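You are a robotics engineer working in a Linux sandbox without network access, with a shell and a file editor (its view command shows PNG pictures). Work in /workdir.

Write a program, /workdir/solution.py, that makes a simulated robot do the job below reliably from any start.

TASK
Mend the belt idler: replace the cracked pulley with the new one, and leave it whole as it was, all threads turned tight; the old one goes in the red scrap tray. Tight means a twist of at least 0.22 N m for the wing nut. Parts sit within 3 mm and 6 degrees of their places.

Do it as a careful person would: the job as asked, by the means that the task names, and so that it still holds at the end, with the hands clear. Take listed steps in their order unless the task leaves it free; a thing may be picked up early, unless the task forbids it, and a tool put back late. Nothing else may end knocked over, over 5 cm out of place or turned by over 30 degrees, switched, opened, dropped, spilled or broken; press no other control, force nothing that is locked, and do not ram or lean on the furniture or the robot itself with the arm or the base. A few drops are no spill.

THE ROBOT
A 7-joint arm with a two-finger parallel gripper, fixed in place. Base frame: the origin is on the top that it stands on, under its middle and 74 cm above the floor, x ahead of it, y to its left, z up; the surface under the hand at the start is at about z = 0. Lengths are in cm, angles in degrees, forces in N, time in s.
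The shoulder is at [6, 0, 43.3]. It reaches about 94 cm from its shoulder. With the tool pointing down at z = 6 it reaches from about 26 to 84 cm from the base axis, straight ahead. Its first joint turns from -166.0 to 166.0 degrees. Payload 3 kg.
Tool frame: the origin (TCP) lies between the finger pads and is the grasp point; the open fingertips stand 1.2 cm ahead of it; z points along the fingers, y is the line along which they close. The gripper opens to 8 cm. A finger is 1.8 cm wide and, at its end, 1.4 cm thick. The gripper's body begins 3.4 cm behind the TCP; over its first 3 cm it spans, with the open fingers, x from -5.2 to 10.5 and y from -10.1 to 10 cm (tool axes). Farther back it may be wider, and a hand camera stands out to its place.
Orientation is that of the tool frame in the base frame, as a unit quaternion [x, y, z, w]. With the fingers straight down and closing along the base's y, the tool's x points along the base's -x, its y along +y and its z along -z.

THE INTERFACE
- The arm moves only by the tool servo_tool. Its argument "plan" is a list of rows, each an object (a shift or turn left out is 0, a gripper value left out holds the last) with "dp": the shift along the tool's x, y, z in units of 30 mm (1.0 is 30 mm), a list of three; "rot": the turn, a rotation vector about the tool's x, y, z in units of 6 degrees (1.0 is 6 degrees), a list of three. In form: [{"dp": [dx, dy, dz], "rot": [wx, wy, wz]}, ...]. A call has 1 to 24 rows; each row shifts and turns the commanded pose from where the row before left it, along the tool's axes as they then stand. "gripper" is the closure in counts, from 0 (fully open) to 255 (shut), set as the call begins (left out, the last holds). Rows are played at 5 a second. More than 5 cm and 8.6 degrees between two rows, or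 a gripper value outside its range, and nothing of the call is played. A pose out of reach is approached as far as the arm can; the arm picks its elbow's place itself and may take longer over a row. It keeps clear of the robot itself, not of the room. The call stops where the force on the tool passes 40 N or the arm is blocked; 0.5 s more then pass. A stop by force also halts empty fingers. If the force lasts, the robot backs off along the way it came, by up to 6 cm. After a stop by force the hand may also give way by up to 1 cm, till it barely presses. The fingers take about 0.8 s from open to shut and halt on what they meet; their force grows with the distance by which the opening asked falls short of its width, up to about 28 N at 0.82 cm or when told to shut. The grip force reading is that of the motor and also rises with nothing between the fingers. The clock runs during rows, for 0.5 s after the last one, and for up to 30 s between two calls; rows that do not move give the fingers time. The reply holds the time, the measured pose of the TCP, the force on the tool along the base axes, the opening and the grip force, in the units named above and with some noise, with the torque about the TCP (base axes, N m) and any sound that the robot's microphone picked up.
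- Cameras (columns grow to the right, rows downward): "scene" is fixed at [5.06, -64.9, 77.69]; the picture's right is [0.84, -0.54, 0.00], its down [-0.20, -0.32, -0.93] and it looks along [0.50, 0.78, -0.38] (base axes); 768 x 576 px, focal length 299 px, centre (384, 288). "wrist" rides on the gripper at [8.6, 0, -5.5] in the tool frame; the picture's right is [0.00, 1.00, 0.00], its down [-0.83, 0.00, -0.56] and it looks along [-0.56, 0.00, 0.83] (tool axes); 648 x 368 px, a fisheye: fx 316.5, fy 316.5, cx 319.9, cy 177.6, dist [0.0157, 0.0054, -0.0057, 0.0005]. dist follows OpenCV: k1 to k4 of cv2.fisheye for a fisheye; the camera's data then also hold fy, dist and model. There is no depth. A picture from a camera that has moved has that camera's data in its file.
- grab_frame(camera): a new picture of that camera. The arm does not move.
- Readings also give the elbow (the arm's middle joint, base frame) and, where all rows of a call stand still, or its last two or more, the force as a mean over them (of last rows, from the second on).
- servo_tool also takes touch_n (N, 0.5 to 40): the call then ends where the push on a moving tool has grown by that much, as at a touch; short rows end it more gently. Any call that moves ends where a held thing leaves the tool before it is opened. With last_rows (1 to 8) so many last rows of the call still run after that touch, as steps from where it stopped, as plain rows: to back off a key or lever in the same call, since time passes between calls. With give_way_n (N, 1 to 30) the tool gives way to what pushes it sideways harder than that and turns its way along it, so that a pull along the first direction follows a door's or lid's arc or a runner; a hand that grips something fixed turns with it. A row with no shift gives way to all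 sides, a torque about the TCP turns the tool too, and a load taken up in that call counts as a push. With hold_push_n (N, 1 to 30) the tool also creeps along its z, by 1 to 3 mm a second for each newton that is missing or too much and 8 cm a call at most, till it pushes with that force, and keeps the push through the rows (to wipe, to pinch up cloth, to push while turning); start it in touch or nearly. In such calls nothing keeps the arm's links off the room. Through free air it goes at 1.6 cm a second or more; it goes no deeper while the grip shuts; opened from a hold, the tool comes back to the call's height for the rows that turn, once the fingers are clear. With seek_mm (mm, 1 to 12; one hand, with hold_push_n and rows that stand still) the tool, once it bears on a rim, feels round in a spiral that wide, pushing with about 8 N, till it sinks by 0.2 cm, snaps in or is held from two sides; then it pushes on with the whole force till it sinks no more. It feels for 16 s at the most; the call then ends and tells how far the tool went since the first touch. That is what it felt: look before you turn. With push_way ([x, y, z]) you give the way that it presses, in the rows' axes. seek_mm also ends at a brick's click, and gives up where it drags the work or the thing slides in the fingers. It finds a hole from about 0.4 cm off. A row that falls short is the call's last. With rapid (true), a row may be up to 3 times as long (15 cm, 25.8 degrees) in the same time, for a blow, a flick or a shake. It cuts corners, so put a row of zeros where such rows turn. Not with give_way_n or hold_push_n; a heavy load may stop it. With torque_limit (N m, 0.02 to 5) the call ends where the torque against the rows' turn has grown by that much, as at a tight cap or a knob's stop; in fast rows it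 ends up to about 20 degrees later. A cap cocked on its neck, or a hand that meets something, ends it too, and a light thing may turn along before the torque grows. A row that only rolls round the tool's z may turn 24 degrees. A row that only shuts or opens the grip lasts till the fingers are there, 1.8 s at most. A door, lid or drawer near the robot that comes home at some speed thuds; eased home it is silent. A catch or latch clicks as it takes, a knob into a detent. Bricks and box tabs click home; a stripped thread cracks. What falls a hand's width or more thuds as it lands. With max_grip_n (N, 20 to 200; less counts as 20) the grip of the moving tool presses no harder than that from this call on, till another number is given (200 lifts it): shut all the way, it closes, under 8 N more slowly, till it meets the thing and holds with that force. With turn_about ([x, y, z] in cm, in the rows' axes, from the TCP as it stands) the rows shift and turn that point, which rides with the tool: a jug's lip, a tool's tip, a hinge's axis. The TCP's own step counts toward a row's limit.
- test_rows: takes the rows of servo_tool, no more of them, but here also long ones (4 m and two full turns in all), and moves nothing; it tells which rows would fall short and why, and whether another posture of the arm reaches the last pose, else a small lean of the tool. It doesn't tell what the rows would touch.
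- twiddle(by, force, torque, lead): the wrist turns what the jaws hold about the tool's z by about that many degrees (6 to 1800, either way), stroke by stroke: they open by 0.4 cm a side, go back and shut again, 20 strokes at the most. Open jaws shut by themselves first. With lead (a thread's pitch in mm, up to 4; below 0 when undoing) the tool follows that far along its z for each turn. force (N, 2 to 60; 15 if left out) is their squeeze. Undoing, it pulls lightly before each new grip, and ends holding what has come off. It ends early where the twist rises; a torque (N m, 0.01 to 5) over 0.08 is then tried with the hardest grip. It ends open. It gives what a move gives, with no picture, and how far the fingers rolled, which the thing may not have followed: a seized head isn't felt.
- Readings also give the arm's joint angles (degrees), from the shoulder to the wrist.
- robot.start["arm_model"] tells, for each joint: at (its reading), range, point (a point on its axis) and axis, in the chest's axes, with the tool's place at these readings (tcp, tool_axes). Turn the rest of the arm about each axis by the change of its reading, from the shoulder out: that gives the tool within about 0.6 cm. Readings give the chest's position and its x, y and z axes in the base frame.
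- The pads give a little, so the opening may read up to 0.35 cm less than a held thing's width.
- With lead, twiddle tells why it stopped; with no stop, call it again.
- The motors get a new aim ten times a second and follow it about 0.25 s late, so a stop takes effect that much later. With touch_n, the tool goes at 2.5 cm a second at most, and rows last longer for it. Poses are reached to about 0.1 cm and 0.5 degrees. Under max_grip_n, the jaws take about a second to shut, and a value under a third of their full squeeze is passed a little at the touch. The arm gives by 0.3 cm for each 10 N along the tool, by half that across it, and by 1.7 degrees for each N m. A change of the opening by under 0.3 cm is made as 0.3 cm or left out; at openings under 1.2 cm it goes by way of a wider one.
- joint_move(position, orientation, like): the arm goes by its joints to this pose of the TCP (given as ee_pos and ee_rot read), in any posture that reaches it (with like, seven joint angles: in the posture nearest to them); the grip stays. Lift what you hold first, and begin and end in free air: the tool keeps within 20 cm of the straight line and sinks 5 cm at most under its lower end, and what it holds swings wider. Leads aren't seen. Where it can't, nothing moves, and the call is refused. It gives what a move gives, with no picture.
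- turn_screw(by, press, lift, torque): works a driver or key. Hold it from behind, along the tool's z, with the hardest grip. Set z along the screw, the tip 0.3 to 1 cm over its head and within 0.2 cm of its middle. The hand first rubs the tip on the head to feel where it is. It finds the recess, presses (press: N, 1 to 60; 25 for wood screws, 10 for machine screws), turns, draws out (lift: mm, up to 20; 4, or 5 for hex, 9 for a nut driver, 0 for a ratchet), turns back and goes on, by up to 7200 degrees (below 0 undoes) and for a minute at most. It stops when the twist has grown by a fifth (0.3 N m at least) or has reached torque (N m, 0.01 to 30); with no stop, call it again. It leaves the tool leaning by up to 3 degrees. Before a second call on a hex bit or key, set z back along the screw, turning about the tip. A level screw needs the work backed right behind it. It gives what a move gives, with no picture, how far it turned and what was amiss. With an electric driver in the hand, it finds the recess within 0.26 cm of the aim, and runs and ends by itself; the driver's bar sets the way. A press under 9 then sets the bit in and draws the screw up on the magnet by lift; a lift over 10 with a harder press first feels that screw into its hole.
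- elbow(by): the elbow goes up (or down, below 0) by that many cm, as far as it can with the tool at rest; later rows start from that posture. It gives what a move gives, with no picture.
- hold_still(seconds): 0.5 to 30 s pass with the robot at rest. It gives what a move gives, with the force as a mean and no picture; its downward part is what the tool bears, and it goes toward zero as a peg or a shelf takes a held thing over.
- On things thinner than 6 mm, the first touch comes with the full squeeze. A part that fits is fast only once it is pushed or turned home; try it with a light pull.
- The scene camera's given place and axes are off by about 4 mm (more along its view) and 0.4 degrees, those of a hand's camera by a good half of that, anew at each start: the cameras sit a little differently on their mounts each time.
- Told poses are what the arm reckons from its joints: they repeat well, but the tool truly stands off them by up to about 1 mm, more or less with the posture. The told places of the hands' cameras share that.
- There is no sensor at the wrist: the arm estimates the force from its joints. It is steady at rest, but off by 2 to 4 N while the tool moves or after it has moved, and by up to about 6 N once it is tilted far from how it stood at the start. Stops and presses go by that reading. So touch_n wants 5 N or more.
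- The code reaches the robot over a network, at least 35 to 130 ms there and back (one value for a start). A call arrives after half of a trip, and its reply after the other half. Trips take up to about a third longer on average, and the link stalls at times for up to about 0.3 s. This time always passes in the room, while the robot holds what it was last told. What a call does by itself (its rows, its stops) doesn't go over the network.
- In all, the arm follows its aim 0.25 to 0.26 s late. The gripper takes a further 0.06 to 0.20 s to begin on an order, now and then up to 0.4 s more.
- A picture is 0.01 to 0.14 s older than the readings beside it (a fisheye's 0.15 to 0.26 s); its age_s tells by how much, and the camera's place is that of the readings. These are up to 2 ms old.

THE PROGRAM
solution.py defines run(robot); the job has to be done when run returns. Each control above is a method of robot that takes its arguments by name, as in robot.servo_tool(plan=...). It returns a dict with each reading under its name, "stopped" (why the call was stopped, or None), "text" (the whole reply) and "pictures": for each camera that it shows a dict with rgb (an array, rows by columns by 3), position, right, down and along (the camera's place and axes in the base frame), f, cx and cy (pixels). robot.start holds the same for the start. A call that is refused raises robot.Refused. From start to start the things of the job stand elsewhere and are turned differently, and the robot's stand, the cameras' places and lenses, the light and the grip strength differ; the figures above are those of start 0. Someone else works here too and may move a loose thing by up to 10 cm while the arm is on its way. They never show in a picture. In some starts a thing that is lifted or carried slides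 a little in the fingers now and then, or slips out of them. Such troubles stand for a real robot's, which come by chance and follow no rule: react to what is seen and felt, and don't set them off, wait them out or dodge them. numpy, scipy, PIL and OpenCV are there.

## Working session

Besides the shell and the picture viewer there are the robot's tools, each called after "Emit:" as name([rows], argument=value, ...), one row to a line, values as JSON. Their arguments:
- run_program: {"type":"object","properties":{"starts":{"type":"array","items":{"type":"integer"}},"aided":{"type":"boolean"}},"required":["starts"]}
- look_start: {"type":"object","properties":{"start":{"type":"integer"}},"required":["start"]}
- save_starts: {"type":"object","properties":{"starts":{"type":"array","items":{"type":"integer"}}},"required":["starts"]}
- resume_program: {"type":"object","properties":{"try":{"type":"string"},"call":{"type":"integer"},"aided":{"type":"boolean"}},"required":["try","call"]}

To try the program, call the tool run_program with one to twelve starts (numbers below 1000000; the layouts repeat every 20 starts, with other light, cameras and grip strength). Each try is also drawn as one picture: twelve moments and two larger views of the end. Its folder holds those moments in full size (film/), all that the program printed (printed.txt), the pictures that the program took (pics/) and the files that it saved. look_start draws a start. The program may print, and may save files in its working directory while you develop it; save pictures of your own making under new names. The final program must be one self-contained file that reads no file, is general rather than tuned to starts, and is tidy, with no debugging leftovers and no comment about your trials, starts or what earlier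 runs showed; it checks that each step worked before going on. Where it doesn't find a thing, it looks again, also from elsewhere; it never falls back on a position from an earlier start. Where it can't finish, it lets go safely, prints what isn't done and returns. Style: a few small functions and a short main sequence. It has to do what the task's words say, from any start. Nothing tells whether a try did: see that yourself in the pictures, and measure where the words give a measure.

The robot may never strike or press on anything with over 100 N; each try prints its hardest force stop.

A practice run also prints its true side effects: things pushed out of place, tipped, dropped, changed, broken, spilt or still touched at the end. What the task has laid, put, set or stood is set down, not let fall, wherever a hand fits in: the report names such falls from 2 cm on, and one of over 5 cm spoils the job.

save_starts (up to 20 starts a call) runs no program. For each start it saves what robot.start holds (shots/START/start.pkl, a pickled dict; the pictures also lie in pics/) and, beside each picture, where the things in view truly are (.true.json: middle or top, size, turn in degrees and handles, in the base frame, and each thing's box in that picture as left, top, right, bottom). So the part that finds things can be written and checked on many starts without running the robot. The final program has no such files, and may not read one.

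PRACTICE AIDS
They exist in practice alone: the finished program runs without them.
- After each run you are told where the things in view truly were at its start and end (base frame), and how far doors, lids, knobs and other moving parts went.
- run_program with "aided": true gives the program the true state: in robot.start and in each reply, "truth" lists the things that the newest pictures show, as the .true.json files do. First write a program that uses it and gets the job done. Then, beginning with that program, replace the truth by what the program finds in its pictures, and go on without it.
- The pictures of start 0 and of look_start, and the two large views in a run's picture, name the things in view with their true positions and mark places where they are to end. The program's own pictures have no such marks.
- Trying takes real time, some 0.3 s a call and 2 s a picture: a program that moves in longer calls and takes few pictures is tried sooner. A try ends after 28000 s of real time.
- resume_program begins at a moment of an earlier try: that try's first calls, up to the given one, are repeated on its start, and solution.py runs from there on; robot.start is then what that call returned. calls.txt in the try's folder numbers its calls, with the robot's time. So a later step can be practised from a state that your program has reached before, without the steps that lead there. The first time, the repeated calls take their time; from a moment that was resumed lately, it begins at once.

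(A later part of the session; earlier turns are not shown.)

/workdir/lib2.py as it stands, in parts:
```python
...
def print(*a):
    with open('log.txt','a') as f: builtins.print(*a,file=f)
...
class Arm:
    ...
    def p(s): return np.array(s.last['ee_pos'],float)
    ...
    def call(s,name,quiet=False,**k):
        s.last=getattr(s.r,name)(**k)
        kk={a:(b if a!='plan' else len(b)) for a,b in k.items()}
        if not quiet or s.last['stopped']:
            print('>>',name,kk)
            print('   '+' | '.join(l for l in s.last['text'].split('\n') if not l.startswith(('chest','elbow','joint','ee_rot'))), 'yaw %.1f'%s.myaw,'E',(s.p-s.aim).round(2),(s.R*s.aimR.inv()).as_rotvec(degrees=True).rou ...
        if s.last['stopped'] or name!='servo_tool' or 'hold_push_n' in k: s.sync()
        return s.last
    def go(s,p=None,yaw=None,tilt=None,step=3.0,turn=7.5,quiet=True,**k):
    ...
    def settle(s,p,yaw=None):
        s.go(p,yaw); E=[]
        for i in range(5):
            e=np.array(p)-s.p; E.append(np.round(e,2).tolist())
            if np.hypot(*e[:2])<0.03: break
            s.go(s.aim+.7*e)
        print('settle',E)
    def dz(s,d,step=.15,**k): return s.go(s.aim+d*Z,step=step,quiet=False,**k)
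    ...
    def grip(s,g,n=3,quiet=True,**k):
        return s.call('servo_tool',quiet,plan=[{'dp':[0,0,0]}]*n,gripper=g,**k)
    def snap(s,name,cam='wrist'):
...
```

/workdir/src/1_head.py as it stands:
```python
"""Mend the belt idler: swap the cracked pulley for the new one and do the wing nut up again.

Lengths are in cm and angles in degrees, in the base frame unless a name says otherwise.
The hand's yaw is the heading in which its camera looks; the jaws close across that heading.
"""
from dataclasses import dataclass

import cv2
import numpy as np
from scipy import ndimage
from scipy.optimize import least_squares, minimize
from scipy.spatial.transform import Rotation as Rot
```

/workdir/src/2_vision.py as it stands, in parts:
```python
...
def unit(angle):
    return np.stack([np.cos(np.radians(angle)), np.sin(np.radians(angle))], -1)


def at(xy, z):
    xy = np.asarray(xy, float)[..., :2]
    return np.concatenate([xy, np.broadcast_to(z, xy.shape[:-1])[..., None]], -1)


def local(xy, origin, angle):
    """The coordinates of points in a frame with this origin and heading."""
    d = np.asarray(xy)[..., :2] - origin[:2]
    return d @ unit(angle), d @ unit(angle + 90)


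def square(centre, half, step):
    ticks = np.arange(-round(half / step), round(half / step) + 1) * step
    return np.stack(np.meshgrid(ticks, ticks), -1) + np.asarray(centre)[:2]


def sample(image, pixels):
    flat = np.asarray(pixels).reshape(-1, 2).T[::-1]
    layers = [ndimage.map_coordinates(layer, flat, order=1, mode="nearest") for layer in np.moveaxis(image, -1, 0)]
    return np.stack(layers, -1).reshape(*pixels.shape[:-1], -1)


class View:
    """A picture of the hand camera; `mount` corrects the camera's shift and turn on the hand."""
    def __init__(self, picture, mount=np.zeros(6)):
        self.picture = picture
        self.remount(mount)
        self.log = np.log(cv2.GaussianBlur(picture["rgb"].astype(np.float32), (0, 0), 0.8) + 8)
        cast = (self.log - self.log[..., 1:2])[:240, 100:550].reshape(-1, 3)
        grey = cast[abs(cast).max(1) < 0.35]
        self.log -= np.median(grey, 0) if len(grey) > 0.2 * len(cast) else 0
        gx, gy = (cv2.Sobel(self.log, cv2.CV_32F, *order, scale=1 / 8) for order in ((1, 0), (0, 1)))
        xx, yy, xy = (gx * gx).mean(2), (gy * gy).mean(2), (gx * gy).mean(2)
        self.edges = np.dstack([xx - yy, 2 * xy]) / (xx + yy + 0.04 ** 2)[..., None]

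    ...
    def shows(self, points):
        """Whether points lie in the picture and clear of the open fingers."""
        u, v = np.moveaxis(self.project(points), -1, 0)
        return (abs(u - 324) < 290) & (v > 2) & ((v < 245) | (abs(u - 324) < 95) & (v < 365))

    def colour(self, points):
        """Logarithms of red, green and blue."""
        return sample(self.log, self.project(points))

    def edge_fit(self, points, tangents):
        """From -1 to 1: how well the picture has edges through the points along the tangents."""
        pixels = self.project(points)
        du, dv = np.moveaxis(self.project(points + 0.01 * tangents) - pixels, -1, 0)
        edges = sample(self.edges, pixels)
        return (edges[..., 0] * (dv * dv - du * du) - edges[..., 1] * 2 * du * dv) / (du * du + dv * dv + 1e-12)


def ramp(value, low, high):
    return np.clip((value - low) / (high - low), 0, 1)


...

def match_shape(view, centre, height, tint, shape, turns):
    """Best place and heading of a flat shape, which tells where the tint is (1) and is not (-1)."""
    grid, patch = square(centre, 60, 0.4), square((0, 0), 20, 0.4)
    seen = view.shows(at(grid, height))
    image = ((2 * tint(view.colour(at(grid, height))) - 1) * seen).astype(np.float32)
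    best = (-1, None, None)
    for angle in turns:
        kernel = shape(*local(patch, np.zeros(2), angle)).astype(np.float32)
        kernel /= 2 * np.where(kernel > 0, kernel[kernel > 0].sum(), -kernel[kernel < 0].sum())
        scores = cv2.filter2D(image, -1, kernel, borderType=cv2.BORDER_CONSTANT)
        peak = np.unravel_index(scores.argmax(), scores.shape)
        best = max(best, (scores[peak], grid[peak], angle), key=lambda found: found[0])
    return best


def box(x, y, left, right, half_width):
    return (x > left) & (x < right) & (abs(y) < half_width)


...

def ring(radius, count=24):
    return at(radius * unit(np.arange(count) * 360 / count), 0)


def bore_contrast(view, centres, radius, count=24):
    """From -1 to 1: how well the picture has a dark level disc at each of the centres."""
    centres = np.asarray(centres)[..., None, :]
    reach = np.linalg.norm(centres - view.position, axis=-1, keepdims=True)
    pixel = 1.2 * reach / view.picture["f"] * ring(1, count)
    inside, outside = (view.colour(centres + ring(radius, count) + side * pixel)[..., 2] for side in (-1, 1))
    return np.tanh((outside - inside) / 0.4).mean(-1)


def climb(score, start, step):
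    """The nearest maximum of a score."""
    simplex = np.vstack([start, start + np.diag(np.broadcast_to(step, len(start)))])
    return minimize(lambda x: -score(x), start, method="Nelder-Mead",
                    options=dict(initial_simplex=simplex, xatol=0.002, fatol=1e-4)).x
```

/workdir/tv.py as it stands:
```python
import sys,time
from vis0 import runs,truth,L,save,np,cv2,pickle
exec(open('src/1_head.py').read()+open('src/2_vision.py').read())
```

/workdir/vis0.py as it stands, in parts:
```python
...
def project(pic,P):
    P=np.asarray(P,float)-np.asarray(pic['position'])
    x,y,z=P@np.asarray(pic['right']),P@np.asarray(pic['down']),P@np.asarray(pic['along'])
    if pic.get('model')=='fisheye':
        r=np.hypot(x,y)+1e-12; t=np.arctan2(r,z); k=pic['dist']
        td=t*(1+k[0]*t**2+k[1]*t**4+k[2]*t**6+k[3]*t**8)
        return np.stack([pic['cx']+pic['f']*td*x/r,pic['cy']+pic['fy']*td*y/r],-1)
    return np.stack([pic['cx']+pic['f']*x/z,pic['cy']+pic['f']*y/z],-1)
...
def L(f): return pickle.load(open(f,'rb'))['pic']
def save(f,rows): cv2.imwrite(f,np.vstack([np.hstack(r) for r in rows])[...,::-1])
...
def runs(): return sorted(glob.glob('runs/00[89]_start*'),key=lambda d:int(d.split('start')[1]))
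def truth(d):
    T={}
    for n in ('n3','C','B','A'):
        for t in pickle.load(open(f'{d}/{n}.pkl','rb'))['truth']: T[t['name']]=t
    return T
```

```bash
cd /workdir && cut -c1-1100 runs/017_start4/log.txt
```

```text
{'at': [4.86, -19.36, 2.75, 156.29, 1.37, 43.01, 6.47], 'range': [[-164.0, 164.0], [-99.0, 99.0], [-164.0, 164.0], [6.0, 174.0], [-164.0, 164.0], [-33.0, 179.0], [-209.0, 119.0]], 'point': [[6.0, 0.0, 0.0], [6.0, 0.0, 0.0], [-4.44, -0.89, 29.82], [3.28, 0.17, 32.55], [35.29, 4.0, 10.12], [35.29, 4.0, 10.12], [44.04, 4.99, -0.58]], 'axis': [[0.0, 0.0, 1.0], [-0.0848, 0.9964, 0.0], [-0.3303, -0.0281, 0.9435], [-0.1299, 0.9914, -0.0159], [0.6783, 0.0771, -0.7308], [-0.1126, 0.9936, 0.0003], [0.0006, 0.0004, -1.0]], 'slides': [False, False, False, False, False, False, False], 'tcp': [44.05, 5.0, -10.58], 'tool_axes': [[-1.0, 0.0002, -0.0006], [0.0002, 1.0, 0.0004], [0.0006, 0.0004, -1.0]]}
>> servo_tool {'plan': 12}
   time_s: 3.0 | ee_pos: [56.07, 0.02, 14.05] | contact_force: [-0.7, -1.7, -1.3] | torque: [0.12, 0.03, -0.17] | opening: 7.99 | grasp_force: 0.0 yaw 90.2 E [0.07 0.02 0.05] [0.1 0.1 0.2]
dict_keys(['stopped', 'text', 'would fall short', 'truth', 'pictures']) {'stopped': None, 'text': 'would fall short: row 2 (row 2: the arm is stretched; short by 9.0 cm and 0.0 degrees; no clear posture reaches the last pose from here)', 'would fall short': 'row 2 (row 2: the arm is stretched; short by 9.0 cm and 0.0 degrees; no clear posture reaches the last pose from here)', 'truth': [{'name': 'new pulley', 'centre': [46.3, 16.3, 1.3], 'size': [5.4, 5.4, 2.5], 'yaw': -78.0, 'tilt': 0, 'foot_top_z': [0.0, 2.5]}, {'name': 'spacer collar', 'centre': [51.5, 26.0, 6.6], 'size': [2.4, 2.4, 1.2], 'yaw': 0.0, 'tilt': 0, 'foot_top_z': [6.0, 7.2]}, {'name': 'wing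 nut', 'centre': [51.5, 26.0, 8.4], 'size': [4.4, 1.8, 2.3], 'yaw': 0.0, 'tilt': 0, 'foot_top_z': [7.2, 9.5]}, {'name': 'cracked pulley', 'centre': [51.5, 26.0, 4.7], 'size': [5.4, 5.4, 2.5], 'yaw': 0.0, 'tilt': 0, 'foot_top_z': [3.4, 5.9]}, {'name': 'red scrap tray', 'top': [81.6, 21.5, 0.4], 'size': [14.4, 11.4], 'yaw': 11.0}, {'name': 'ribbon reel', 'centre': [32.0, -6.0, 0.9], 'size': [4.4, 4.4, 1.8], 'yaw': -9.0, 'tilt': 0, 'foo
{'stopped': None, 'text': 'every row is in reach', 'every row is in reach': '', 'truth': [{'name': 'new pulley', 'centre': [46.3, 16.3, 1.3], 'size': [5.4, 5.4, 2.5], 'yaw': -78.0, 'tilt': 0, 'foot_top_z': [0.0, 2.5]}, {'name': 'spacer collar', 'centre': [51.5, 26.0, 6.6], 'size': [2.4, 2.4, 1.2], 'yaw': 0.0, 'tilt': 0, 'foot_top_z': [6.0, 7.2]}, {'name': 'wing nut', 'centre': [51.5, 26.0, 8.4], 'size': [4.4, 1.8, 2.3], 'yaw': 0.0, 'tilt': 0, 'foot_top_z': [7.2, 9.5]}, {'name': 'cracked pulley', 'centre': [51.5, 26.0, 4.7], 'size': [5.4, 5.4, 2.5], 'yaw': 0.0, 'tilt': 0, 'foot_top_z': [3.4, 5.9]}, {'name': 'red scrap tray', 'top': [81.6, 21.5, 0.4], 'size': [14.4, 11.4], 'yaw': 11.0}, {'name': 'ribbon reel', 'centre': [32.0, -6.0, 0.9], 'size': [4.4, 4.4, 1.8], 'yaw': -9.0, 'tilt': 0, 'foot_top_z': [0.0, 1.8]}, {'name': 'scrap tray', 'centre': [81.6, 21.5, 1.8], 'size': [16.0, 13.0, 3.5], 'yaw': 11.0, 'tilt': 0, 'foot_top_z': [0.0, 3.5]}], 'pictures': {}}
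{'stopped': None, 'text': "would fall short: row 1, 2 (row 1: the arm would meet the robot's body; short by 4.3 cm and 0.0 degrees; no clear posture reaches the last pose from here; it does with the tool turned by [0.0, 30.0, 0.0] degrees about the base axes)", 'would fall short': "row 1, 2 (row 1: the arm would meet the robot's body; short by 4.3 cm and 0.0 degrees; no clear posture reaches the last pose from here; it does with the tool turned by [0.0, 30.0, 0.0] degrees about the base axes)", 'truth': [{'name': 'new pulley', 'centre': [46.3, 16.3, 1.3], 'size': [5.4, 5.4, 2.5], 'yaw': -78.0, 'tilt': 0, 'foot_top_z': [0.0, 2.5]}, {'name': 'spacer collar', 'centre': [51.5, 26.0, 6.6], 'size': [2.4, 2.4, 1.2], 'yaw': 0.0, 'tilt': 0, 'foot_top_z': [6.0, 7.2]}, {'name': 'wing nut', 'centre': [51.5, 26.0, 8.4], 'size': [4.4, 1.8, 2.3], 'yaw': 0.0, 'tilt': 0, 'foot_top_z': [7.2, 9.5]}, {'name': 'cracked pulley', 'centre': [51.5, 26.0, 4.7], 'size': [5.4, 5.4, 2.5], 'yaw': 0.0, 'tilt': 0, 'foot_top_z': [3.4, 5.9]}, {'name': 'red scrap tray', 'top': [81.6, 21.5, 0.4], 'size': [14.4, 11.4], 
90 0 [(12, 'would fall s'), (14, 'would fall s'), (16, 'would fall s'), (18, 'would fall s'), (20, 'would fall s'), (22, 'every row is'), (24, 'every row is'), (76, 'every row is'), (77, 'every row is'), (78, 'every row is'), (79, 'would fall s'), (80, 'would fall s'), (81, 'would fall s'), (82, 'would fall s'), (83, 'would fall s'), (84, 'would fall s')]
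0 0 [(12, 'would fall s'), (14, 'would fall s'), (16, 'would fall s'), (18, 'would fall s'), (20, 'would fall s'), (22, 'every row is'), (24, 'every row is'), (76, 'every row is'), (77, 'every row is'), (78, 'every row is'), (79, 'would fall s'), (80, 'would fall s'), (81, 'would fall s'), (82, 'would fall s'), (83, 'would fall s'), (84, 'would fall s')]
180 0 [(12, 'would fall s'), (14, 'would fall s'), (16, 'every row is'), (18, 'every row is'), (20, 'every row is'), (22, 'every row is'), (24, 'every row is'), (76, 'every row is'), (77, 'every row is'), (78, 'every row is'), (79, 'would fall s'), (80, 'would fall s'), (81, 'would fall s'), (82, 'would fall s'), (83, 'would fall s'), (84, 'would fall s')]
180 15 [(12, 'would fall s'), (14, 'would fall s'), (16, 'would fall s'), (18, 'would fall s'), (20, 'every row is'), (22, 'every row is'), (24, 'every row is'), (76, 'every row is'), (77, 'every row is'), (78, 'every row is'), (79, 'every row is'), (80, 'every row is'), (81, 'every row is'), (82, 'every row is'), (83, 'would fall s'), (84, 'would fall s')]
0 -15 [(12, 'would fall s'), (14, 'would fall s'), (16, 'would fall s'), (18, 'would fall s'), (20, 'would fall s'), (22, 'would fall s'), (24, 'every row is'), (76, 'every row is'), (77, 'every row is'), (78, 'every row is'), (79, 'every row is'), (80, 'every row is'), (81, 'every row is'), (82, 'every row is'), (83, 'would fall s'), (84, 'would fall s')]
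180 -15 [(12, 'would fall s'), (14, 'would fall s'), (16, 'would fall s'), (18, 'would fall s'), (20, 'would fall s'), (22, 'every row is'), (24, 'every row is'), (76, 'would fall s'), (77, 'would fall s'), (78, 'would fall s'), (79, 'would fall s'), (80, 'would fall s'), (81, 'would fall s'), (82, 'would fall s'), (83, 'would fall s'), (84, 'would fall s')]
0 15 [(12, 'would fall s'), (14, 'would fall s'), (16, 'would fall s'), (18, 'would fall s'), (20, 'every row is'), (22, 'every row is'), (24, 'every row is'), (76, 'would fall s'), (77, 'would fall s'), (78, 'would fall s'), (79, 'would fall s'), (80, 'would fall s'), (81, 'would fall s'), (82, 'would fall s'), (83, 'would fall s'), (84, 'would fall s')]
>> servo_tool {'plan': 10}
   time_s: 15.0 | ee_pos: [28.01, -0.07, 12.12] | contact_force: [2.1, -1.2, -1.9] | torque: [0.08, 0.3, -0.29] | opening: 7.99 | grasp_force: 0.0 yaw 175.0 E [ 0.01 -0.07  0.12] [ 0.1 -0.2 -0. ]
[-30.4, 16.4, 8.4, 164.7, -117.1, 2.5, -80.2] [21.11, -7.39, 71.3]
>> servo_tool {'plan': 4}
   time_s: 16.4 | ee_pos: [28.05, 0.02, 2.0] | contact_force: [0.7, -0.7, -0.9] | torque: [-0.04, 0.08, -0.14] | opening: 7.99 | grasp_force: 0.0 yaw 175.0 E [ 0.05  0.02 -0.  ] [-0. -0. -0.]
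[-40.3, 42.9, 17.6, 151.9, -137.7, 17.8, -63.1] [28.4, -15.7, 61.11]
>> servo_tool {'plan': 10}
   time_s: 20.3 | ee_pos: [56.03, 0.05, 13.98] | contact_force: [-1.0, 1.8, -1.7] | torque: [-0.2, -0.07, -0.09] | opening: 7.99 | grasp_force: 0.1 yaw 175.1 E [ 0.03  0.05 -0.02] [0.  0.2 0.1]
[-34.0, 30.1, 29.3, 133.5, -36.6, 24.3, -148.9] [26.5, -9.02, 67.11] time_s: 20.3
ee_pos: [56.03, 0.05, 13.98]
ee_rot: [0.999, -0.043, -0.002, 0.0]
contact_force: [-1.0, 1.8, -1.7]
torque: [-0.2, -0.07, -0.09]
opening: 7.99
grasp_force: 0.1
joint angles: [-34.0, 30.1, 29.3, 133.5, -36.6, 24.3, -148.9]
elbow: [26.5, -9.02, 67.11]
joints allow a turn about the tool's z of: [340.0, -80.0]
chest position: [-0.0, 0.01, 43.29]
chest axes: [[1.0, 0.0, 0.0], [0.0, 1.0, 0.0], [0.0, 0.0, 1.0]]
>> elbow {'by': 20}
   time_s: 21.3 | ee_pos: [55.99, 0.0, 14.0] | contact_force: [-1.7, 1.0, -2.1] | torque: [-0.2, -0.08, -0.21] | opening: 7.99 | grasp_force: 0.1 | out of reach, approached as far as the arm can: row 1 yaw 175.0 E [-0.01  0.    0.  ] [-0. -0. -0.]
[-26.6, 28.0, 22.6, 134.5, -28.8, 21.8, -154.3] [26.71, -6.81, 67.59]
>> elbow {'by': 20}
   time_s: 22.4 | ee_pos: [56.01, 0.02, 14.01] | contact_force: [-1.6, -1.0, -0.8] | torque: [-0.04, -0.15, -0.07] | opening: 7.99 | grasp_force: 0.0 | out of reach, approached as far as the arm can: row 1 yaw 175.0 E [0.02 0.02 0.01] [0. 0. 0.]
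[-13.8, 26.0, 11.6, 135.5, -15.1, 19.6, -164.1] [26.89, -3.39, 68.21]
```

```bash
cd /workdir && cat > t4.py <<'E'
exec(open('tv.py').read())
from vis0 import vert,grid,ortho
cal=pickle.load(open('cal.pkl','rb'))
ims=[]
for d in runs()[:12]:
    v=View(L(d+'/n4.pkl'),cal[d][2:]); a=truth(d)['wing nut']['yaw']; S=cal[d][:2]
    s,h=np.meshgrid(np.arange(-2.6,2.6,.0125),np.arange(2.8,-.4,-.0125))
    n=unit(a+90)*np.sign((v.position[:2]-S)@unit(a+90))
    P=at(S+s[...,None]*unit(a)+.17*n,7.2+h); uv=v.project(P).astype(np.float32)
    im=cv2.remap(v.picture['rgb'],uv[...,0],uv[...,1],cv2.INTER_CUBIC); im=(255*(im/255.)**.6).astype(np.uint8)
    im[::2,8::40]=(0,255,0); im[24::40,::4]=(0,255,0); ims.append(im)
save('pics/a.png',[ims[i:i+3] for i in range(0,9,3)])
E
python3 t4.py
```

```text
(no output)
```

View /workdir/pics/a.png

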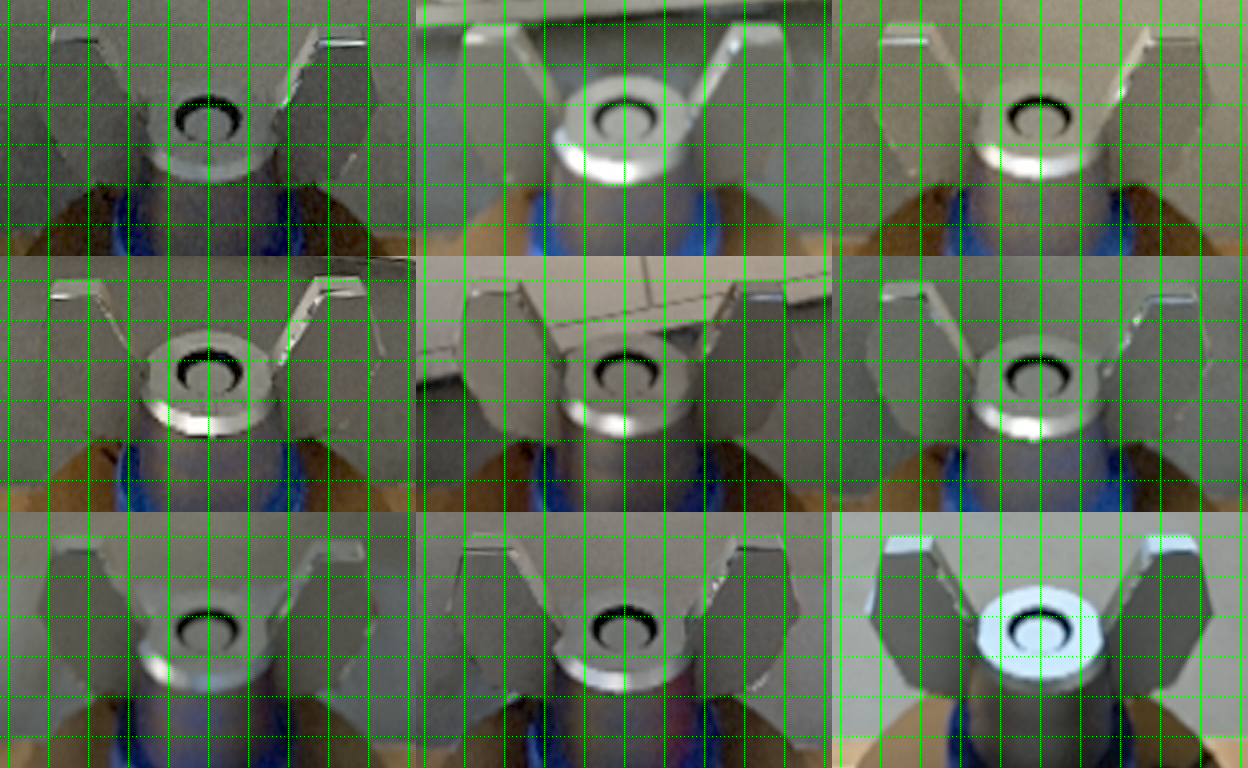

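```bash
cd /workdir && cat > src/1_head.py <<'E'
"""Mend the belt idler: swap the cracked pulley for the new one and do the wing nut up again.

Lengths are in cm and angles in degrees, in the base frame unless a name says otherwise.
The hand's yaw is the heading in which its camera looks; the jaws close across that heading.
"""
from dataclasses import dataclass

import cv2
import numpy as np
from scipy import ndimage
from scipy.optimize import least_squares, minimize
from scipy.spatial.transform import Rotation as Rot


@dataclass(frozen=True)
class Part:
    """A round part with a flat top and a bore."""
    name: str
    tint: str
    radius: float
    core: float  # radius of the dark middle of its top
    height: float
    hold: float  # height of the TCP above its foot in a grip
    seat: float  # height of its foot on the stud


NUT = Part("wing nut", "steel", 0.78, 0.43, 1.1, 1.4, 7.2)
COLLAR = Part("collar", "blue", 1.2, 0.47, 1.2, 1.4, 6.0)
OLD = Part("cracked pulley", "brown", 2.7, 0.8, 2.5, 2.0, 3.4)
NEW = Part("new pulley", "white", 2.7, 1.17, 2.5, 2.0, 3.4)
WING = np.array([(0.8, 1.15), (1.35, 2.28), (1.97, 2.28), (2.12, 1.55), (1.65, 0.6), (0.8, 0.45)])  # outline
E
python3 - <<'E'
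s=open('/workdir/src/2_vision.py').read()
i=s.index('def ring(')
s=s[:i]+'''def ring(radius, count=24):
    return at(radius * unit(np.arange(count) * 360 / count), 0)


def core_contrast(view, part, tops, count=24):
    """From -1 to 1: how well the picture has the part's dark middle at each of these points."""
    tops = np.asarray(tops)[..., None, :]
    pixel = 1.2 * np.linalg.norm(tops - view.position, axis=-1, keepdims=True) / view.picture["f"] * ring(1, count)
    inside, outside = (view.colour(tops + ring(part.core, count) + side * pixel) for side in (-1, 1))
    return np.tanh((outside - inside)[..., 0 if part is OLD else 2] / 0.4).mean(-1)


def likeness(view, part, tops):
    """Up to 1: how well the picture has the part's top about each of these points."""
    around = np.asarray(tops)[..., None, :]
    outline = view.edge_fit(around + ring(part.radius), np.cross([0, 0, 1], ring(1))).mean(-1)
    face = view.colour(around + ring((part.radius + part.core) / 2))
    tint = TINTS[part.tint](face).mean(-1)
    return (core_contrast(view, part, tops) + outline) / 2 * (0.4 + 0.6 * ramp(tint, 0.2, 0.7))


def search(view, part, centre, half, floor):
    """The likeness and place of the best match for a part that stands on this floor near the centre."""
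    step, top = part.core / 3, floor + part.height
    grid = square(centre, half, step)
    shade = view.colour(at(grid, top))[..., 0 if part is OLD else 2]
    dark = ndimage.gaussian_filter(shade, 4) - ndimage.gaussian_filter(shade, 2)
    spots = (dark == ndimage.maximum_filter(dark, 3)) & view.shows(at(grid, top))
    spots = grid[spots][np.argsort(-dark[spots])[:300]]
    places = at((spots[:, None] + square((0, 0), 2 * step, step / 2).reshape(-1, 2)).reshape(-1, 2), top)
    if not len(places):
        return 0, None
    scores = likeness(view, part, places)
    best = climb(lambda xy: core_contrast(view, part, at(xy, top), 48), places[scores.argmax(), :2], step / 4)
    return scores.max(), at(best, floor)


def wing_heading(view, foot):
    """The heading of the wings of a nut that stands at this point."""
    corners = np.concatenate([np.stack([side * WING[:, 0], np.full(len(WING), face), WING[:, 1]], -1)[None]
                              for side in (-1, 1) for face in (-0.17, 0.17)])
    sides = np.diff(corners, axis=1)
    points = np.concatenate([corners[:, :-1] + share * sides for share in (0.2, 0.4, 0.6, 0.8)]).reshape(-1, 3)
    tangents = np.concatenate([sides] * 4).reshape(-1, 3)
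    turns = {angle: Rot.from_euler("z", angle, degrees=True) for angle in range(0, 180, 3)}
    return max(turns, key=lambda a: view.edge_fit(foot + turns[a].apply(points), turns[a].apply(tangents)).mean())


def climb(score, start, step):
    """The nearest maximum of a score."""
    simplex = np.vstack([start, start + np.diag(np.broadcast_to(step, len(start)))])
    return minimize(lambda x: -score(x), start, method="Nelder-Mead",
                    options=dict(initial_simplex=simplex, xatol=0.002, fatol=1e-4)).x
'''
s=s.replace('''def match_shape(''','''def greyness(log):
    return ramp(np.ptp(log, axis=-1), 0.6, 0.3)


TINTS = {"steel": greyness, "white": greyness, "blue": blueness, "brown": brownness}


def match_shape(''')
open('/workdir/src/2_vision.py','w').write(s)
E
cat > t5.py <<'E'
exec(open('tv.py').read())
cal=pickle.load(open('cal.pkl','rb'))
for d in runs():
    T=truth(d); S=np.array(T['wing nut']['centre']); N=np.array(T['new pulley']['centre']); out=d[14:].rjust(2)
    t0=time.time()
    for n in 'ABC':
        v=View(L(f'{d}/{n}.pkl'),cal[d][2:]); s,p=search(v,NEW,v.position,55,0)
        out+=' | %s%d %.2f e%4.1f'%(n,v.shows(N),s,np.linalg.norm(p[:2]-N[:2]))
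    for n in ('n0','n1','n2','n3','n4'):
        v=View(L(f'{d}/{n}.pkl'),cal[d][2:]); s,p=search(v,NUT,S,2,7.2)
        out+=' | %.2f e%.2f a%3d'%(s,np.linalg.norm(p[:2]-S[:2]),(wing_heading(v,p)-T['wing nut']['yaw']+90)%180-90)
    print(out,'%.1f'%(time.time()-t0))
E
python3 t5.py
```

```text
 0 | A1 0.54 e 0.6 | B0 0.60 e63.4 | C1 0.92 e 0.2 | 0.74 e0.14 a  0 | 0.75 e0.06 a  0 | 0.72 e0.18 a  0 | 0.71 e0.15 a  0 | 0.58 e0.17 a-12 1.1
 1 | A1 0.93 e 0.1 | B1 0.49 e47.5 | C1 0.89 e 0.3 | 0.63 e0.07 a  3 | 0.61 e0.15 a  0 | 0.60 e0.07 a  3 | 0.60 e0.06 a  0 | 0.70 e0.13 a  6 1.2
 2 | A0 0.42 e65.8 | B0 0.56 e68.9 | C1 0.80 e 0.2 | 0.71 e0.17 a  3 | 0.70 e0.01 a  0 | 0.69 e0.12 a  0 | 0.64 e0.13 a  0 | 0.59 e0.21 a-12 1.2
 3 | A0 0.39 e43.2 | B0 0.57 e60.1 | C1 0.90 e 0.2 | 0.86 e0.12 a  3 | 0.65 e0.16 a  0 | 0.72 e0.04 a  0 | 0.69 e0.05 a  0 | 0.73 e0.13 a -9 1.2
 4 | A1 0.92 e 0.3 | B1 0.77 e 0.5 | C1 0.71 e 0.1 | 0.69 e0.11 a  3 | 0.66 e0.15 a  0 | 0.60 e0.06 a  3 | 0.52 e0.06 a  0 | 0.68 e0.19 a  9 1.2
 5 | A1 0.94 e 0.6 | B1 0.95 e 0.2 | C1 0.90 e 0.0 | 0.74 e0.06 a  3 | 0.61 e0.12 a  3 | 0.66 e0.09 a  3 | 0.62 e0.09 a  0 | 0.67 e0.14 a -9 1.1
 7 | A1 0.92 e 0.3 | B1 0.87 e 0.6 | C1 0.86 e 0.5 | 0.45 e1.47 a 69 | 0.81 e0.04 a  0 | 0.57 e0.12 a  0 | 0.72 e0.11 a -3 | 0.54 e0.18 a  3 1.2
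 8 | A1 0.89 e 0.2 | B0 0.36 e42.8 | C1 0.96 e 0.4 | 0.64 e0.15 a  0 | 0.75 e0.09 a  3 | 0.71 e0.14 a -3 | 0.67 e0.06 a  0 | 0.57 e0.23 a-12 1.2
 9 | A1 0.91 e 0.2 | B1 0.88 e 0.2 | C1 0.92 e 0.1 | 0.38 e1.72 a  6 | 0.72 e0.05 a  0 | 0.79 e0.10 a  0 | 0.65 e0.08 a  0 | 0.81 e0.16 a  0 1.1
10 | A0 0.45 e34.0 | B0 0.45 e56.0 | C1 0.89 e 0.0 | 0.67 e0.04 a  3 | 0.59 e0.13 a  3 | 0.70 e0.07 a  3 | 0.64 e0.11 a  0 | 0.71 e0.14 a -6 1.1
11 | A0 0.46 e69.0 | B1 0.75 e 0.3 | C1 0.50 e66.9 | 0.66 e0.07 a  0 | 0.64 e0.06 a  0 | 0.61 e0.10 a  0 | 0.35 e1.16 a-39 | 0.64 e0.15 a  3 1.0
12 | A1 0.79 e 0.1 | B1 0.66 e 0.3 | C1 0.67 e 0.0 | 0.69 e0.04 a  0 | 0.72 e0.14 a  0 | 0.67 e0.06 a  0 | 0.68 e0.15 a  0 | 0.60 e0.11 a  3 1.2
13 | A1 0.95 e 0.4 | B1 0.77 e 0.1 | C1 0.79 e 0.3 | 0.74 e0.17 a  3 | 0.68 e0.17 a  0 | 0.72 e0.15 a  0 | 0.53 e0.06 a  0 | 0.73 e0.22 a  9 1.2
14 | A1 0.93 e 0.1 | B1 0.47 e56.1 | C1 0.93 e 0.1 | 0.67 e0.10 a  3 | 0.61 e0.09 a  0 | 0.72 e0.14 a  0 | 0.67 e0.10 a  0 | 0.70 e0.20 a  6 1.2
15 | A1 0.91 e 0.9 | B1 0.97 e 0.2 | C1 0.97 e 0.2 | 0.78 e0.16 a  3 | 0.51 e0.07 a  0 | 0.70 e0.07 a  0 | 0.67 e0.14 a  0 | 0.68 e0.20 a  9 1.2
16 | A0 0.44 e46.0 | B0 0.53 e53.6 | C1 0.93 e 0.1 | 0.68 e0.13 a  3 | 0.59 e0.03 a  0 | 0.60 e0.11 a  3 | 0.55 e0.10 a  0 | 0.65 e0.20 a  9 1.1
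17 | A1 0.84 e 0.3 | B1 0.70 e 0.5 | C1 0.76 e 0.3 | 0.81 e0.09 a  3 | 0.73 e0.09 a  0 | 0.69 e0.04 a  0 | 0.73 e0.13 a  0 | 0.69 e0.16 a  9 1.2
18 | A1 0.94 e 0.4 | B0 0.39 e56.1 | C1 0.91 e 0.1 | 0.65 e0.09 a  3 | 0.61 e0.10 a  3 | 0.68 e0.14 a -6 | 0.58 e0.02 a  0 | 0.55 e0.15 a  9 1.1
19 | A1 0.90 e 0.4 | B1 0.90 e 0.5 | C1 0.90 e 0.2 | 0.40 e1.49 a-15 | 0.55 e0.06 a  0 | 0.73 e0.17 a  0 | 0.68 e0.14 a  3 | 0.61 e0.21 a  6 1.2
22 | A0 0.46 e57.7 | B0 0.55 e68.6 | C1 0.85 e 0.2 | 0.66 e0.11 a  0 | 0.58 e0.13 a  3 | 0.62 e0.06 a  3 | 0.60 e0.07 a  0 | 0.55 e0.19 a -6 1.3
```

```bash
cd /workdir && python3 - <<'E'
s=open('/workdir/src/2_vision.py').read()
s=s.replace('''    dark = ndimage.gaussian_filter(shade, 4) - ndimage.gaussian_filter(shade, 2)
''','''    radii = np.linalg.norm(square((0, 0), 5, 1), axis=-1)
    outside, inside = abs(radii - 4) < 0.7, abs(radii - 2.2) < 0.7
    dark = cv2.filter2D(shade, -1, outside / outside.sum() - inside / inside.sum())
''')
s=s.replace('''    face = view.colour(around + ring((part.radius + part.core) / 2))
    tint = TINTS[part.tint](face).mean(-1)
''','''    tint = np.min([tint(view.colour(around + ring(radius))).mean(-1) for radius, tint in TINTS[part]], axis=0)
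''')
s=s.replace('''TINTS = {"steel": greyness, "white": greyness, "blue": blueness, "brown": brownness}
''','''def brassiness(log):
    return ramp(log[..., 0] - log[..., 2], 0.15, 0.4)


TINTS = {NUT: [(0.6, greyness)], COLLAR: [(0.85, blueness)], OLD: [(1.9, brownness)],
         NEW: [(1.9, greyness), (1.0, brassiness)]}  # the colours on each part's top, by radius
''')
s=s.replace('''        self.edges = np.dstack''','''        self.contrast = np.sqrt(xx + yy)[..., None]
        self.edges = np.dstack''')
open('/workdir/src/2_vision.py','w').write(s)
s=open('/workdir/src/1_head.py').read()
s=s.replace('    tint: str\n','')
for t in ('steel','blue','brown','white'): s=s.replace(', "%s"'%t,'')
open('/workdir/src/1_head.py','w').write(s)
E
cat > t6.py <<'E'
exec(open('tv.py').read())
cal=pickle.load(open('cal.pkl','rb'))
def disc(r): return (np.linalg.norm(square((0,0),r,1),axis=-1)<=r).astype(np.uint8)
def bare_table(view,grid,stud,heading):
    P=at(grid,0); seen=view.shows(P)
    smooth=cv2.GaussianBlur(view.log,(0,0),1.0)
    g=np.sqrt(sum(cv2.Sobel(smooth,cv2.CV_32F,*o,scale=1/8)**2 for o in ((1,0),(0,1))).mean(2))
    plain=seen&(sample(cv2.dilate(g,np.ones((3,3)))[...,None],view.project(P))[...,0]<TH)&(greyness(view.colour(P))>.5)
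    lab,n=ndimage.label(ndimage.binary_opening(plain,disc(2)))
    x,y=local(grid,stud,heading); near=box(x,y,-24,15,14)
    cnt=np.bincount(lab[near],minlength=n+1); cnt[0]=0
    return (cnt>0.25*cnt.max())[lab],seen
TH=float(sys.argv[1]); ims=[]
for d in runs():
    T=truth(d); S=np.array(T['wing nut']['centre']); b=T['wing nut']['yaw']
    G=square(S,50,.5); B=np.zeros(G.shape[:2],bool); SE=B.copy(); im=np.zeros(G.shape[:2]+(3,))
    for n in 'ABC':
        v=View(L(f'{d}/{n}.pkl'),cal[d][2:]); bb,se=bare_table(v,G,S,b); B|=bb; SE|=se
        im[se]=sample(v.picture['rgb'].astype(float),v.project(at(G,0)))[se]
    im[B,1]+=60; ims.append(cv2.resize(im.clip(0,255).astype(np.uint8)[::-1],(360,360)))
save('pics/a.png',[ims[i:i+5] for i in range(0,20,5)])
E
python3 t5.py | awk '{print}' | cut -c1-170; python3 t6.py 0.03
```

```text
 0 | A1 0.53 e 0.6 | B0 0.49 e63.4 | C1 0.92 e 0.2 | 0.74 e0.14 a  0 | 0.75 e0.06 a  0 | 0.72 e0.18 a  0 | 0.71 e0.15 a  0 | 0.58 e0.17 a-12 1.6
 1 | A1 0.55 e 0.1 | B1 0.40 e47.1 | C1 0.58 e 0.3 | 0.63 e0.07 a  3 | 0.61 e0.15 a  0 | 0.60 e0.07 a  3 | 0.60 e0.06 a  0 | 0.70 e0.13 a  6 1.3
 2 | A0 0.42 e57.5 | B0 0.37 e68.7 | C1 0.37 e46.3 | 0.71 e0.17 a  3 | 0.70 e0.01 a  0 | 0.69 e0.12 a  0 | 0.65 e0.13 a  0 | 0.59 e0.21 a-12 1.5
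 3 | A0 0.39 e43.2 | B0 0.48 e60.3 | C1 0.90 e 0.2 | 0.86 e0.12 a  3 | 0.65 e0.16 a  0 | 0.72 e0.04 a  0 | 0.69 e0.05 a  0 | 0.73 e0.13 a -9 1.4
 4 | A1 0.92 e 0.3 | B1 0.44 e42.8 | C1 0.42 e42.6 | 0.69 e0.11 a  3 | 0.66 e0.15 a  0 | 0.60 e0.06 a  3 | 0.67 e0.06 a  0 | 0.68 e0.19 a  9 1.5
 5 | A1 0.39 e20.6 | B1 0.76 e 0.2 | C1 0.55 e 0.0 | 0.74 e0.06 a  3 | 0.61 e0.12 a  3 | 0.66 e0.09 a  3 | 0.65 e0.09 a  0 | 0.67 e0.14 a -9 1.3
 7 | A1 0.92 e 0.3 | B1 0.73 e 0.6 | C1 0.60 e 0.5 | 0.74 e0.12 a  0 | 0.81 e0.04 a  0 | 0.71 e0.12 a  0 | 0.72 e0.11 a -3 | 0.54 e0.18 a  3 1.5
 8 | A1 0.89 e 0.2 | B0 0.36 e43.6 | C1 0.96 e 0.4 | 0.64 e0.15 a  0 | 0.75 e0.09 a  3 | 0.71 e0.14 a -3 | 0.67 e0.06 a  0 | 0.57 e0.23 a-12 1.3
 9 | A1 0.51 e 0.2 | B1 0.85 e 0.2 | C1 0.92 e 0.1 | 0.85 e0.14 a  0 | 0.72 e0.05 a  0 | 0.79 e0.10 a  0 | 0.65 e0.08 a  0 | 0.81 e0.16 a  0 1.5
10 | A0 0.45 e34.0 | B0 0.40 e52.7 | C1 0.88 e 0.0 | 0.67 e0.04 a  3 | 0.59 e0.13 a  3 | 0.70 e0.07 a  3 | 0.64 e0.11 a  0 | 0.71 e0.14 a -6 1.3
11 | A0 0.41 e69.0 | B1 0.75 e 0.3 | C1 0.37 e66.9 | 0.66 e0.07 a  0 | 0.64 e0.06 a  0 | 0.61 e0.10 a  0 | 0.74 e0.09 a  0 | 0.64 e0.15 a  3 1.4
12 | A1 0.79 e 0.1 | B1 0.37 e36.5 | C1 0.34 e33.5 | 0.69 e0.04 a  0 | 0.72 e0.14 a  0 | 0.67 e0.06 a  0 | 0.68 e0.15 a  0 | 0.60 e0.11 a  3 1.4
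13 | A1 0.48 e 0.4 | B1 0.37 e51.1 | C1 0.38 e47.6 | 0.74 e0.17 a  3 | 0.68 e0.17 a  0 | 0.72 e0.15 a  0 | 0.67 e0.07 a  0 | 0.73 e0.22 a  9 1.5
14 | A1 0.93 e 0.1 | B1 0.42 e51.3 | C1 0.62 e 0.1 | 0.67 e0.10 a  3 | 0.62 e0.09 a  0 | 0.72 e0.14 a  0 | 0.67 e0.10 a  0 | 0.70 e0.20 a  6 1.4
15 | A1 0.37 e 0.9 | B1 0.97 e 0.2 | C1 0.97 e 0.2 | 0.78 e0.16 a  3 | 0.66 e0.07 a  0 | 0.70 e0.07 a  0 | 0.67 e0.14 a  0 | 0.68 e0.20 a  9 1.4
16 | A0 0.44 e46.0 | B0 0.53 e53.6 | C1 0.53 e53.2 | 0.68 e0.13 a  3 | 0.60 e0.03 a  0 | 0.60 e0.11 a  3 | 0.58 e0.10 a  0 | 0.65 e0.20 a  9 1.4
17 | A1 0.84 e 0.3 | B1 0.55 e62.6 | C1 0.76 e 0.3 | 0.81 e0.09 a  3 | 0.73 e0.09 a  0 | 0.69 e0.04 a  0 | 0.73 e0.13 a  0 | 0.69 e0.16 a  9 1.5
18 | A1 0.50 e 0.4 | B0 0.39 e47.1 | C1 0.91 e 0.1 | 0.65 e0.09 a  3 | 0.61 e0.10 a  3 | 0.68 e0.14 a -6 | 0.58 e0.02 a  0 | 0.55 e0.15 a  9 1.4
19 | A1 0.90 e 0.4 | B1 0.90 e 0.5 | C1 0.90 e 0.2 | 0.75 e0.16 a  0 | 0.80 e0.06 a  0 | 0.73 e0.17 a  0 | 0.68 e0.14 a  3 | 0.61 e0.21 a  6 1.3
22 | A0 0.45 e57.7 | B0 0.39 e54.9 | C1 0.76 e 0.2 | 0.66 e0.11 a  0 | 0.58 e0.13 a  3 | 0.62 e0.06 a  3 | 0.60 e0.07 a  0 | 0.55 e0.19 a -6 1.4
```

View /workdir/pics/a.png

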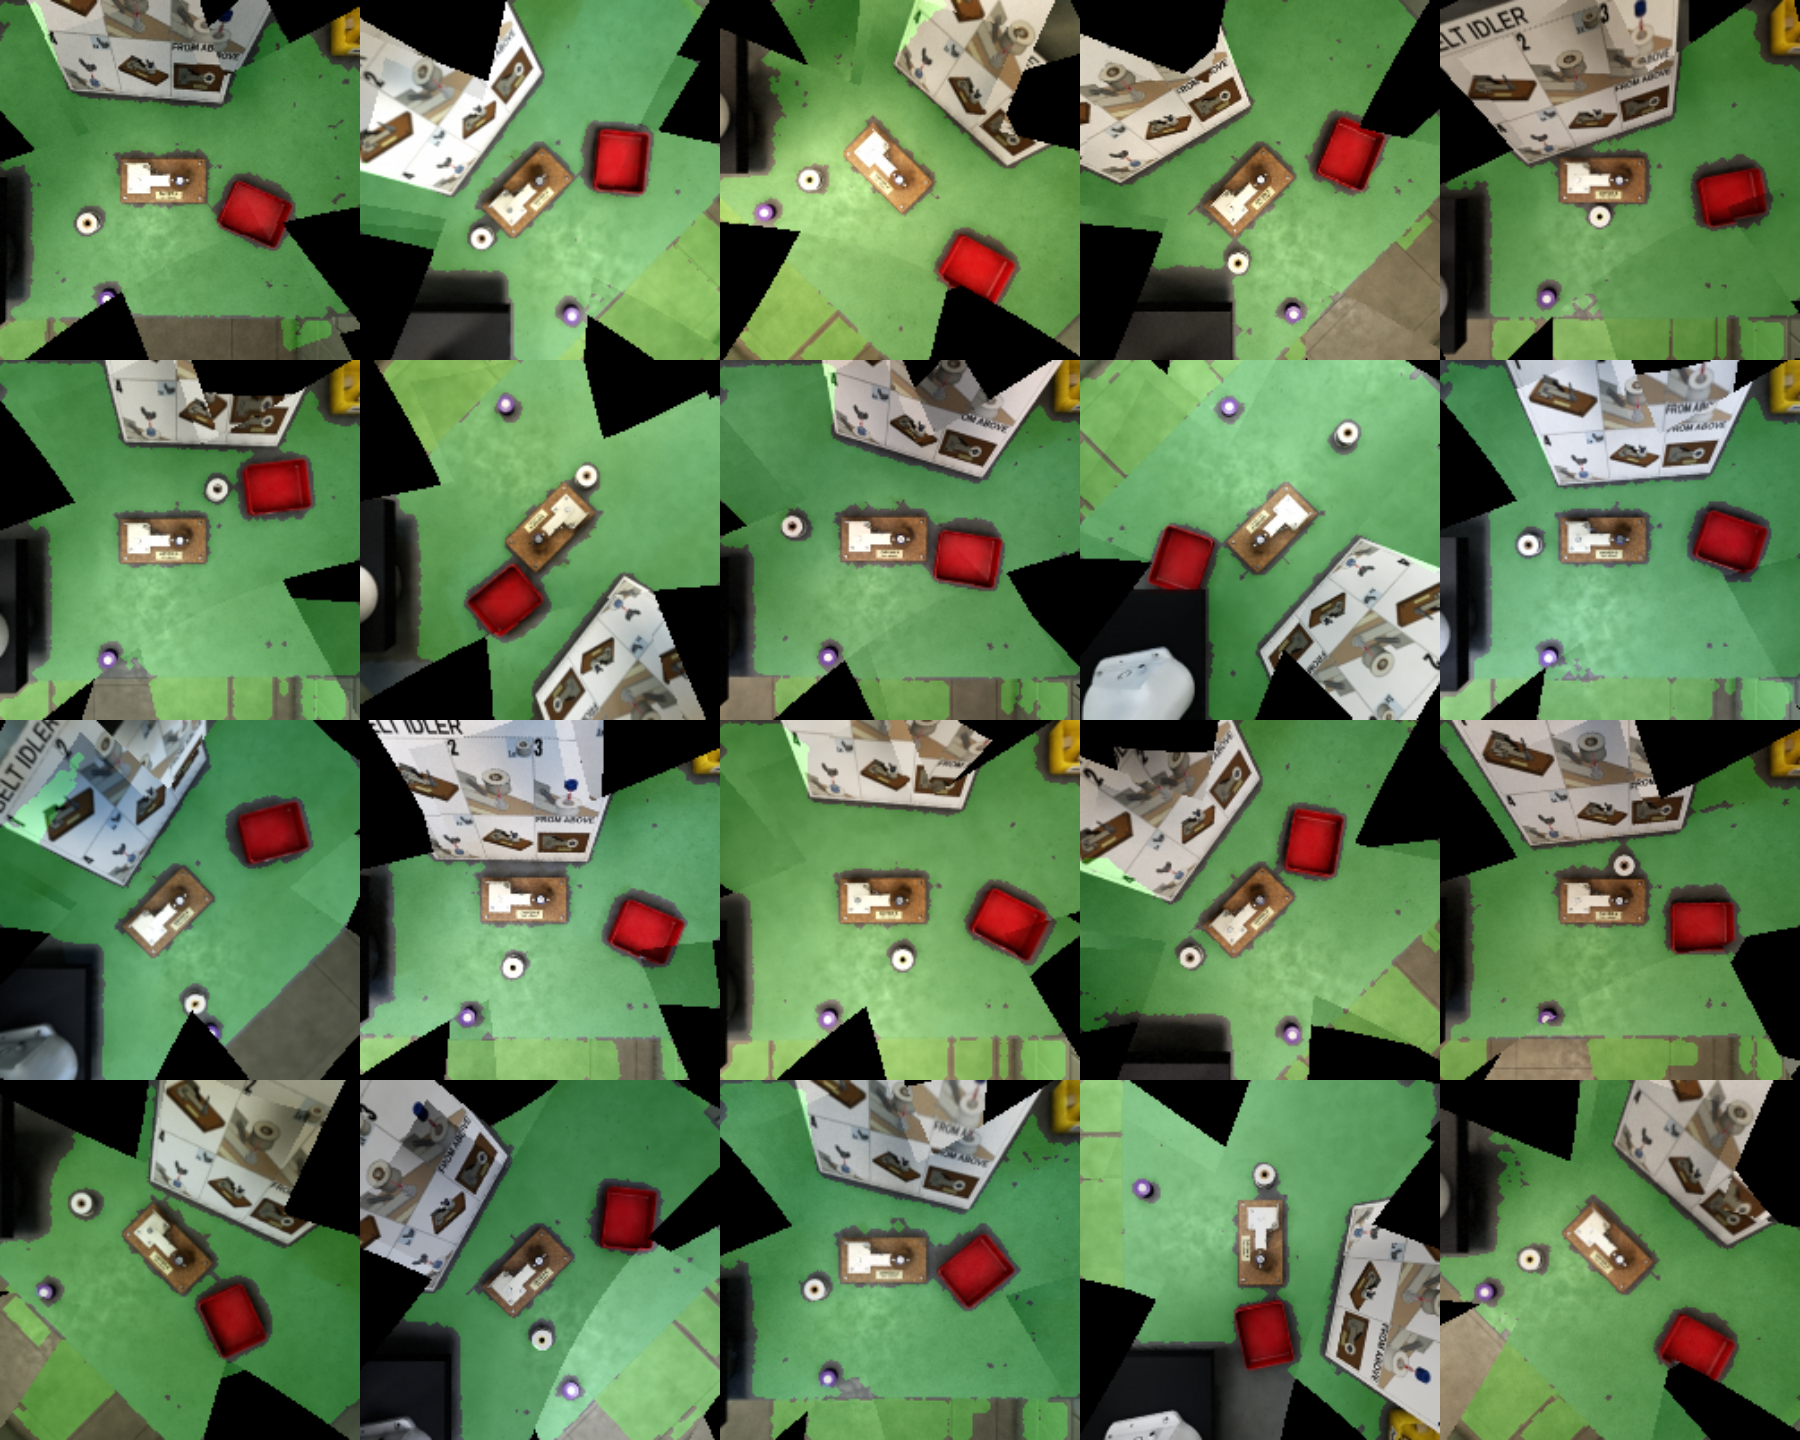

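```bash
cd /workdir && python3 - <<'E'
s=open('/workdir/src/2_vision.py').read()
s=s.replace('''def brassiness(log):
    return ramp(log[..., 0] - log[..., 2], 0.15, 0.4)


TINTS = {NUT: [(0.6, greyness)], COLLAR: [(0.85, blueness)], OLD: [(1.9, brownness)],
         NEW: [(1.9, greyness), (1.0, brassiness)]}  # the colours on each part's top, by radius
''','''TINTS = {NUT: greyness, COLLAR: blueness, OLD: brownness, NEW: greyness}
''')
s=s.replace('''    tint = np.min([tint(view.colour(around + ring(radius))).mean(-1) for radius, tint in TINTS[part]], axis=0)
''','''    tint = TINTS[part](view.colour(around + ring((part.radius + part.core) / 2))).mean(-1)
''')
open('/workdir/src/2_vision.py','w').write(s)
E
grep grab runs/010_start0/calls.txt | tail -12 | tr '\n' ';'
cp lib2.py solution.py && cat >> solution.py <<'E'
def trial(a,S,hold,seat,name,offs):
    for off in offs:
        a.go(S+(9.0+hold)*Z,step=1); a.settle(S+(8.8+hold)*Z+off)
        print('OFF',name,off)
        r=a.dz(-min(3.4,8.8-seat+.6),.15,touch_n=8)
        if a.p[2]-hold>8.15:
            a.snap('t')
            r=a.call('servo_tool',plan=[{'dp':[0,0,0]}]*3,hold_push_n=10,seek_mm=4)
        a.snap('t')
def run(robot):
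    a=Arm(robot,-90); S=np.array([56.5,21,0]); X=np.array([0,1,0]); Y=np.array([1,0,0])
    trial(a,S,1.4,6,'collar',[.08*X,-.12*X,.16*X,-.2*X,.3*X,.15*Y,-.25*Y,0*X])
    a.grip(100); a.go(S+13*Z); a.go([48.5,3,12],2+180-25-180); a.snap('e0'); C=np.array(a.T['wing nut']['centre'][:2]+[0]); a.grip(120); a.go(C+6*Z); a.snap('e1'); a.settle(C+1.4*Z); a.snap('e2'); a.grip(255,quiet=False); a.snap('e3')
    a.go(C+12*Z); a.go(S+12*Z,180); a.snap('e4'); X,Y=Y,X
    trial(a,S,1.4,7.95,'nut',[.08*X,-.12*X,.16*X,-.2*X,.3*X,.15*Y,-.25*Y,0*X])
E
```

```text
99 185.9 s grab_frame;105 194.8 s grab_frame;109 200.9 s grab_frame;119 212.1 s grab_frame;130 229.4 s grab_frame;133 232.5 s grab_frame;143 243.7 s grab_frame;150 253.4 s grab_frame;153 256.3 s grab_frame;156 259.9 s grab_frame;169 278.6 s grab_frame;177 286.7 s grab_frame;
```

Emit:
resume_program(try="runs/010_start0", call=143, aided=true)

```text
start 0: the program ran to its end; ended at 438 s after 152 calls; force stops 0; side effects: id nut is still touched; picture: runs/018_start0/film.png
truly, at the start (base frame, cm): new pulley middle [32.0, 9.5, 1.3], turned -173.0 degrees; spacer collar middle [56.5, 21.0, 6.6], turned 0.0 degrees; wing nut middle [56.5, 21.0, 8.4], turned 0.0 degrees; cracked pulley middle [56.5, 21.0, 4.7], turned 0.0 degrees; red scrap tray top [76.4, 12.1, 0.4], turned -24.0 degrees; leaflet middle [48.1, 53.8, 13.3], turned -5.0 degrees; scrap tray middle [76.4, 12.1, 1.8], turned -24.0 degrees
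truly, at the end (base frame, cm): new pulley middle [56.5, 21.0, 4.7], turned -173.0 degrees; spacer collar middle [56.5, 21.0, 6.6], turned -44.0 degrees; wing nut middle [56.5, 21.0, 9.1], turned -158.0 degrees; cracked pulley middle [76.4, 12.2, 1.7], turned 0.0 degrees; red scrap tray top [76.4, 12.1, 0.4], turned -24.0 degrees; scrap tray middle [76.4, 12.1, 1.8], turned -24.0 degrees; leaflet middle [48.1, 53.8, 13.3], turned -5.0 degrees; ribbon reel middle [37.0, -11.0, 0.9], turned -9.0 degrees
```

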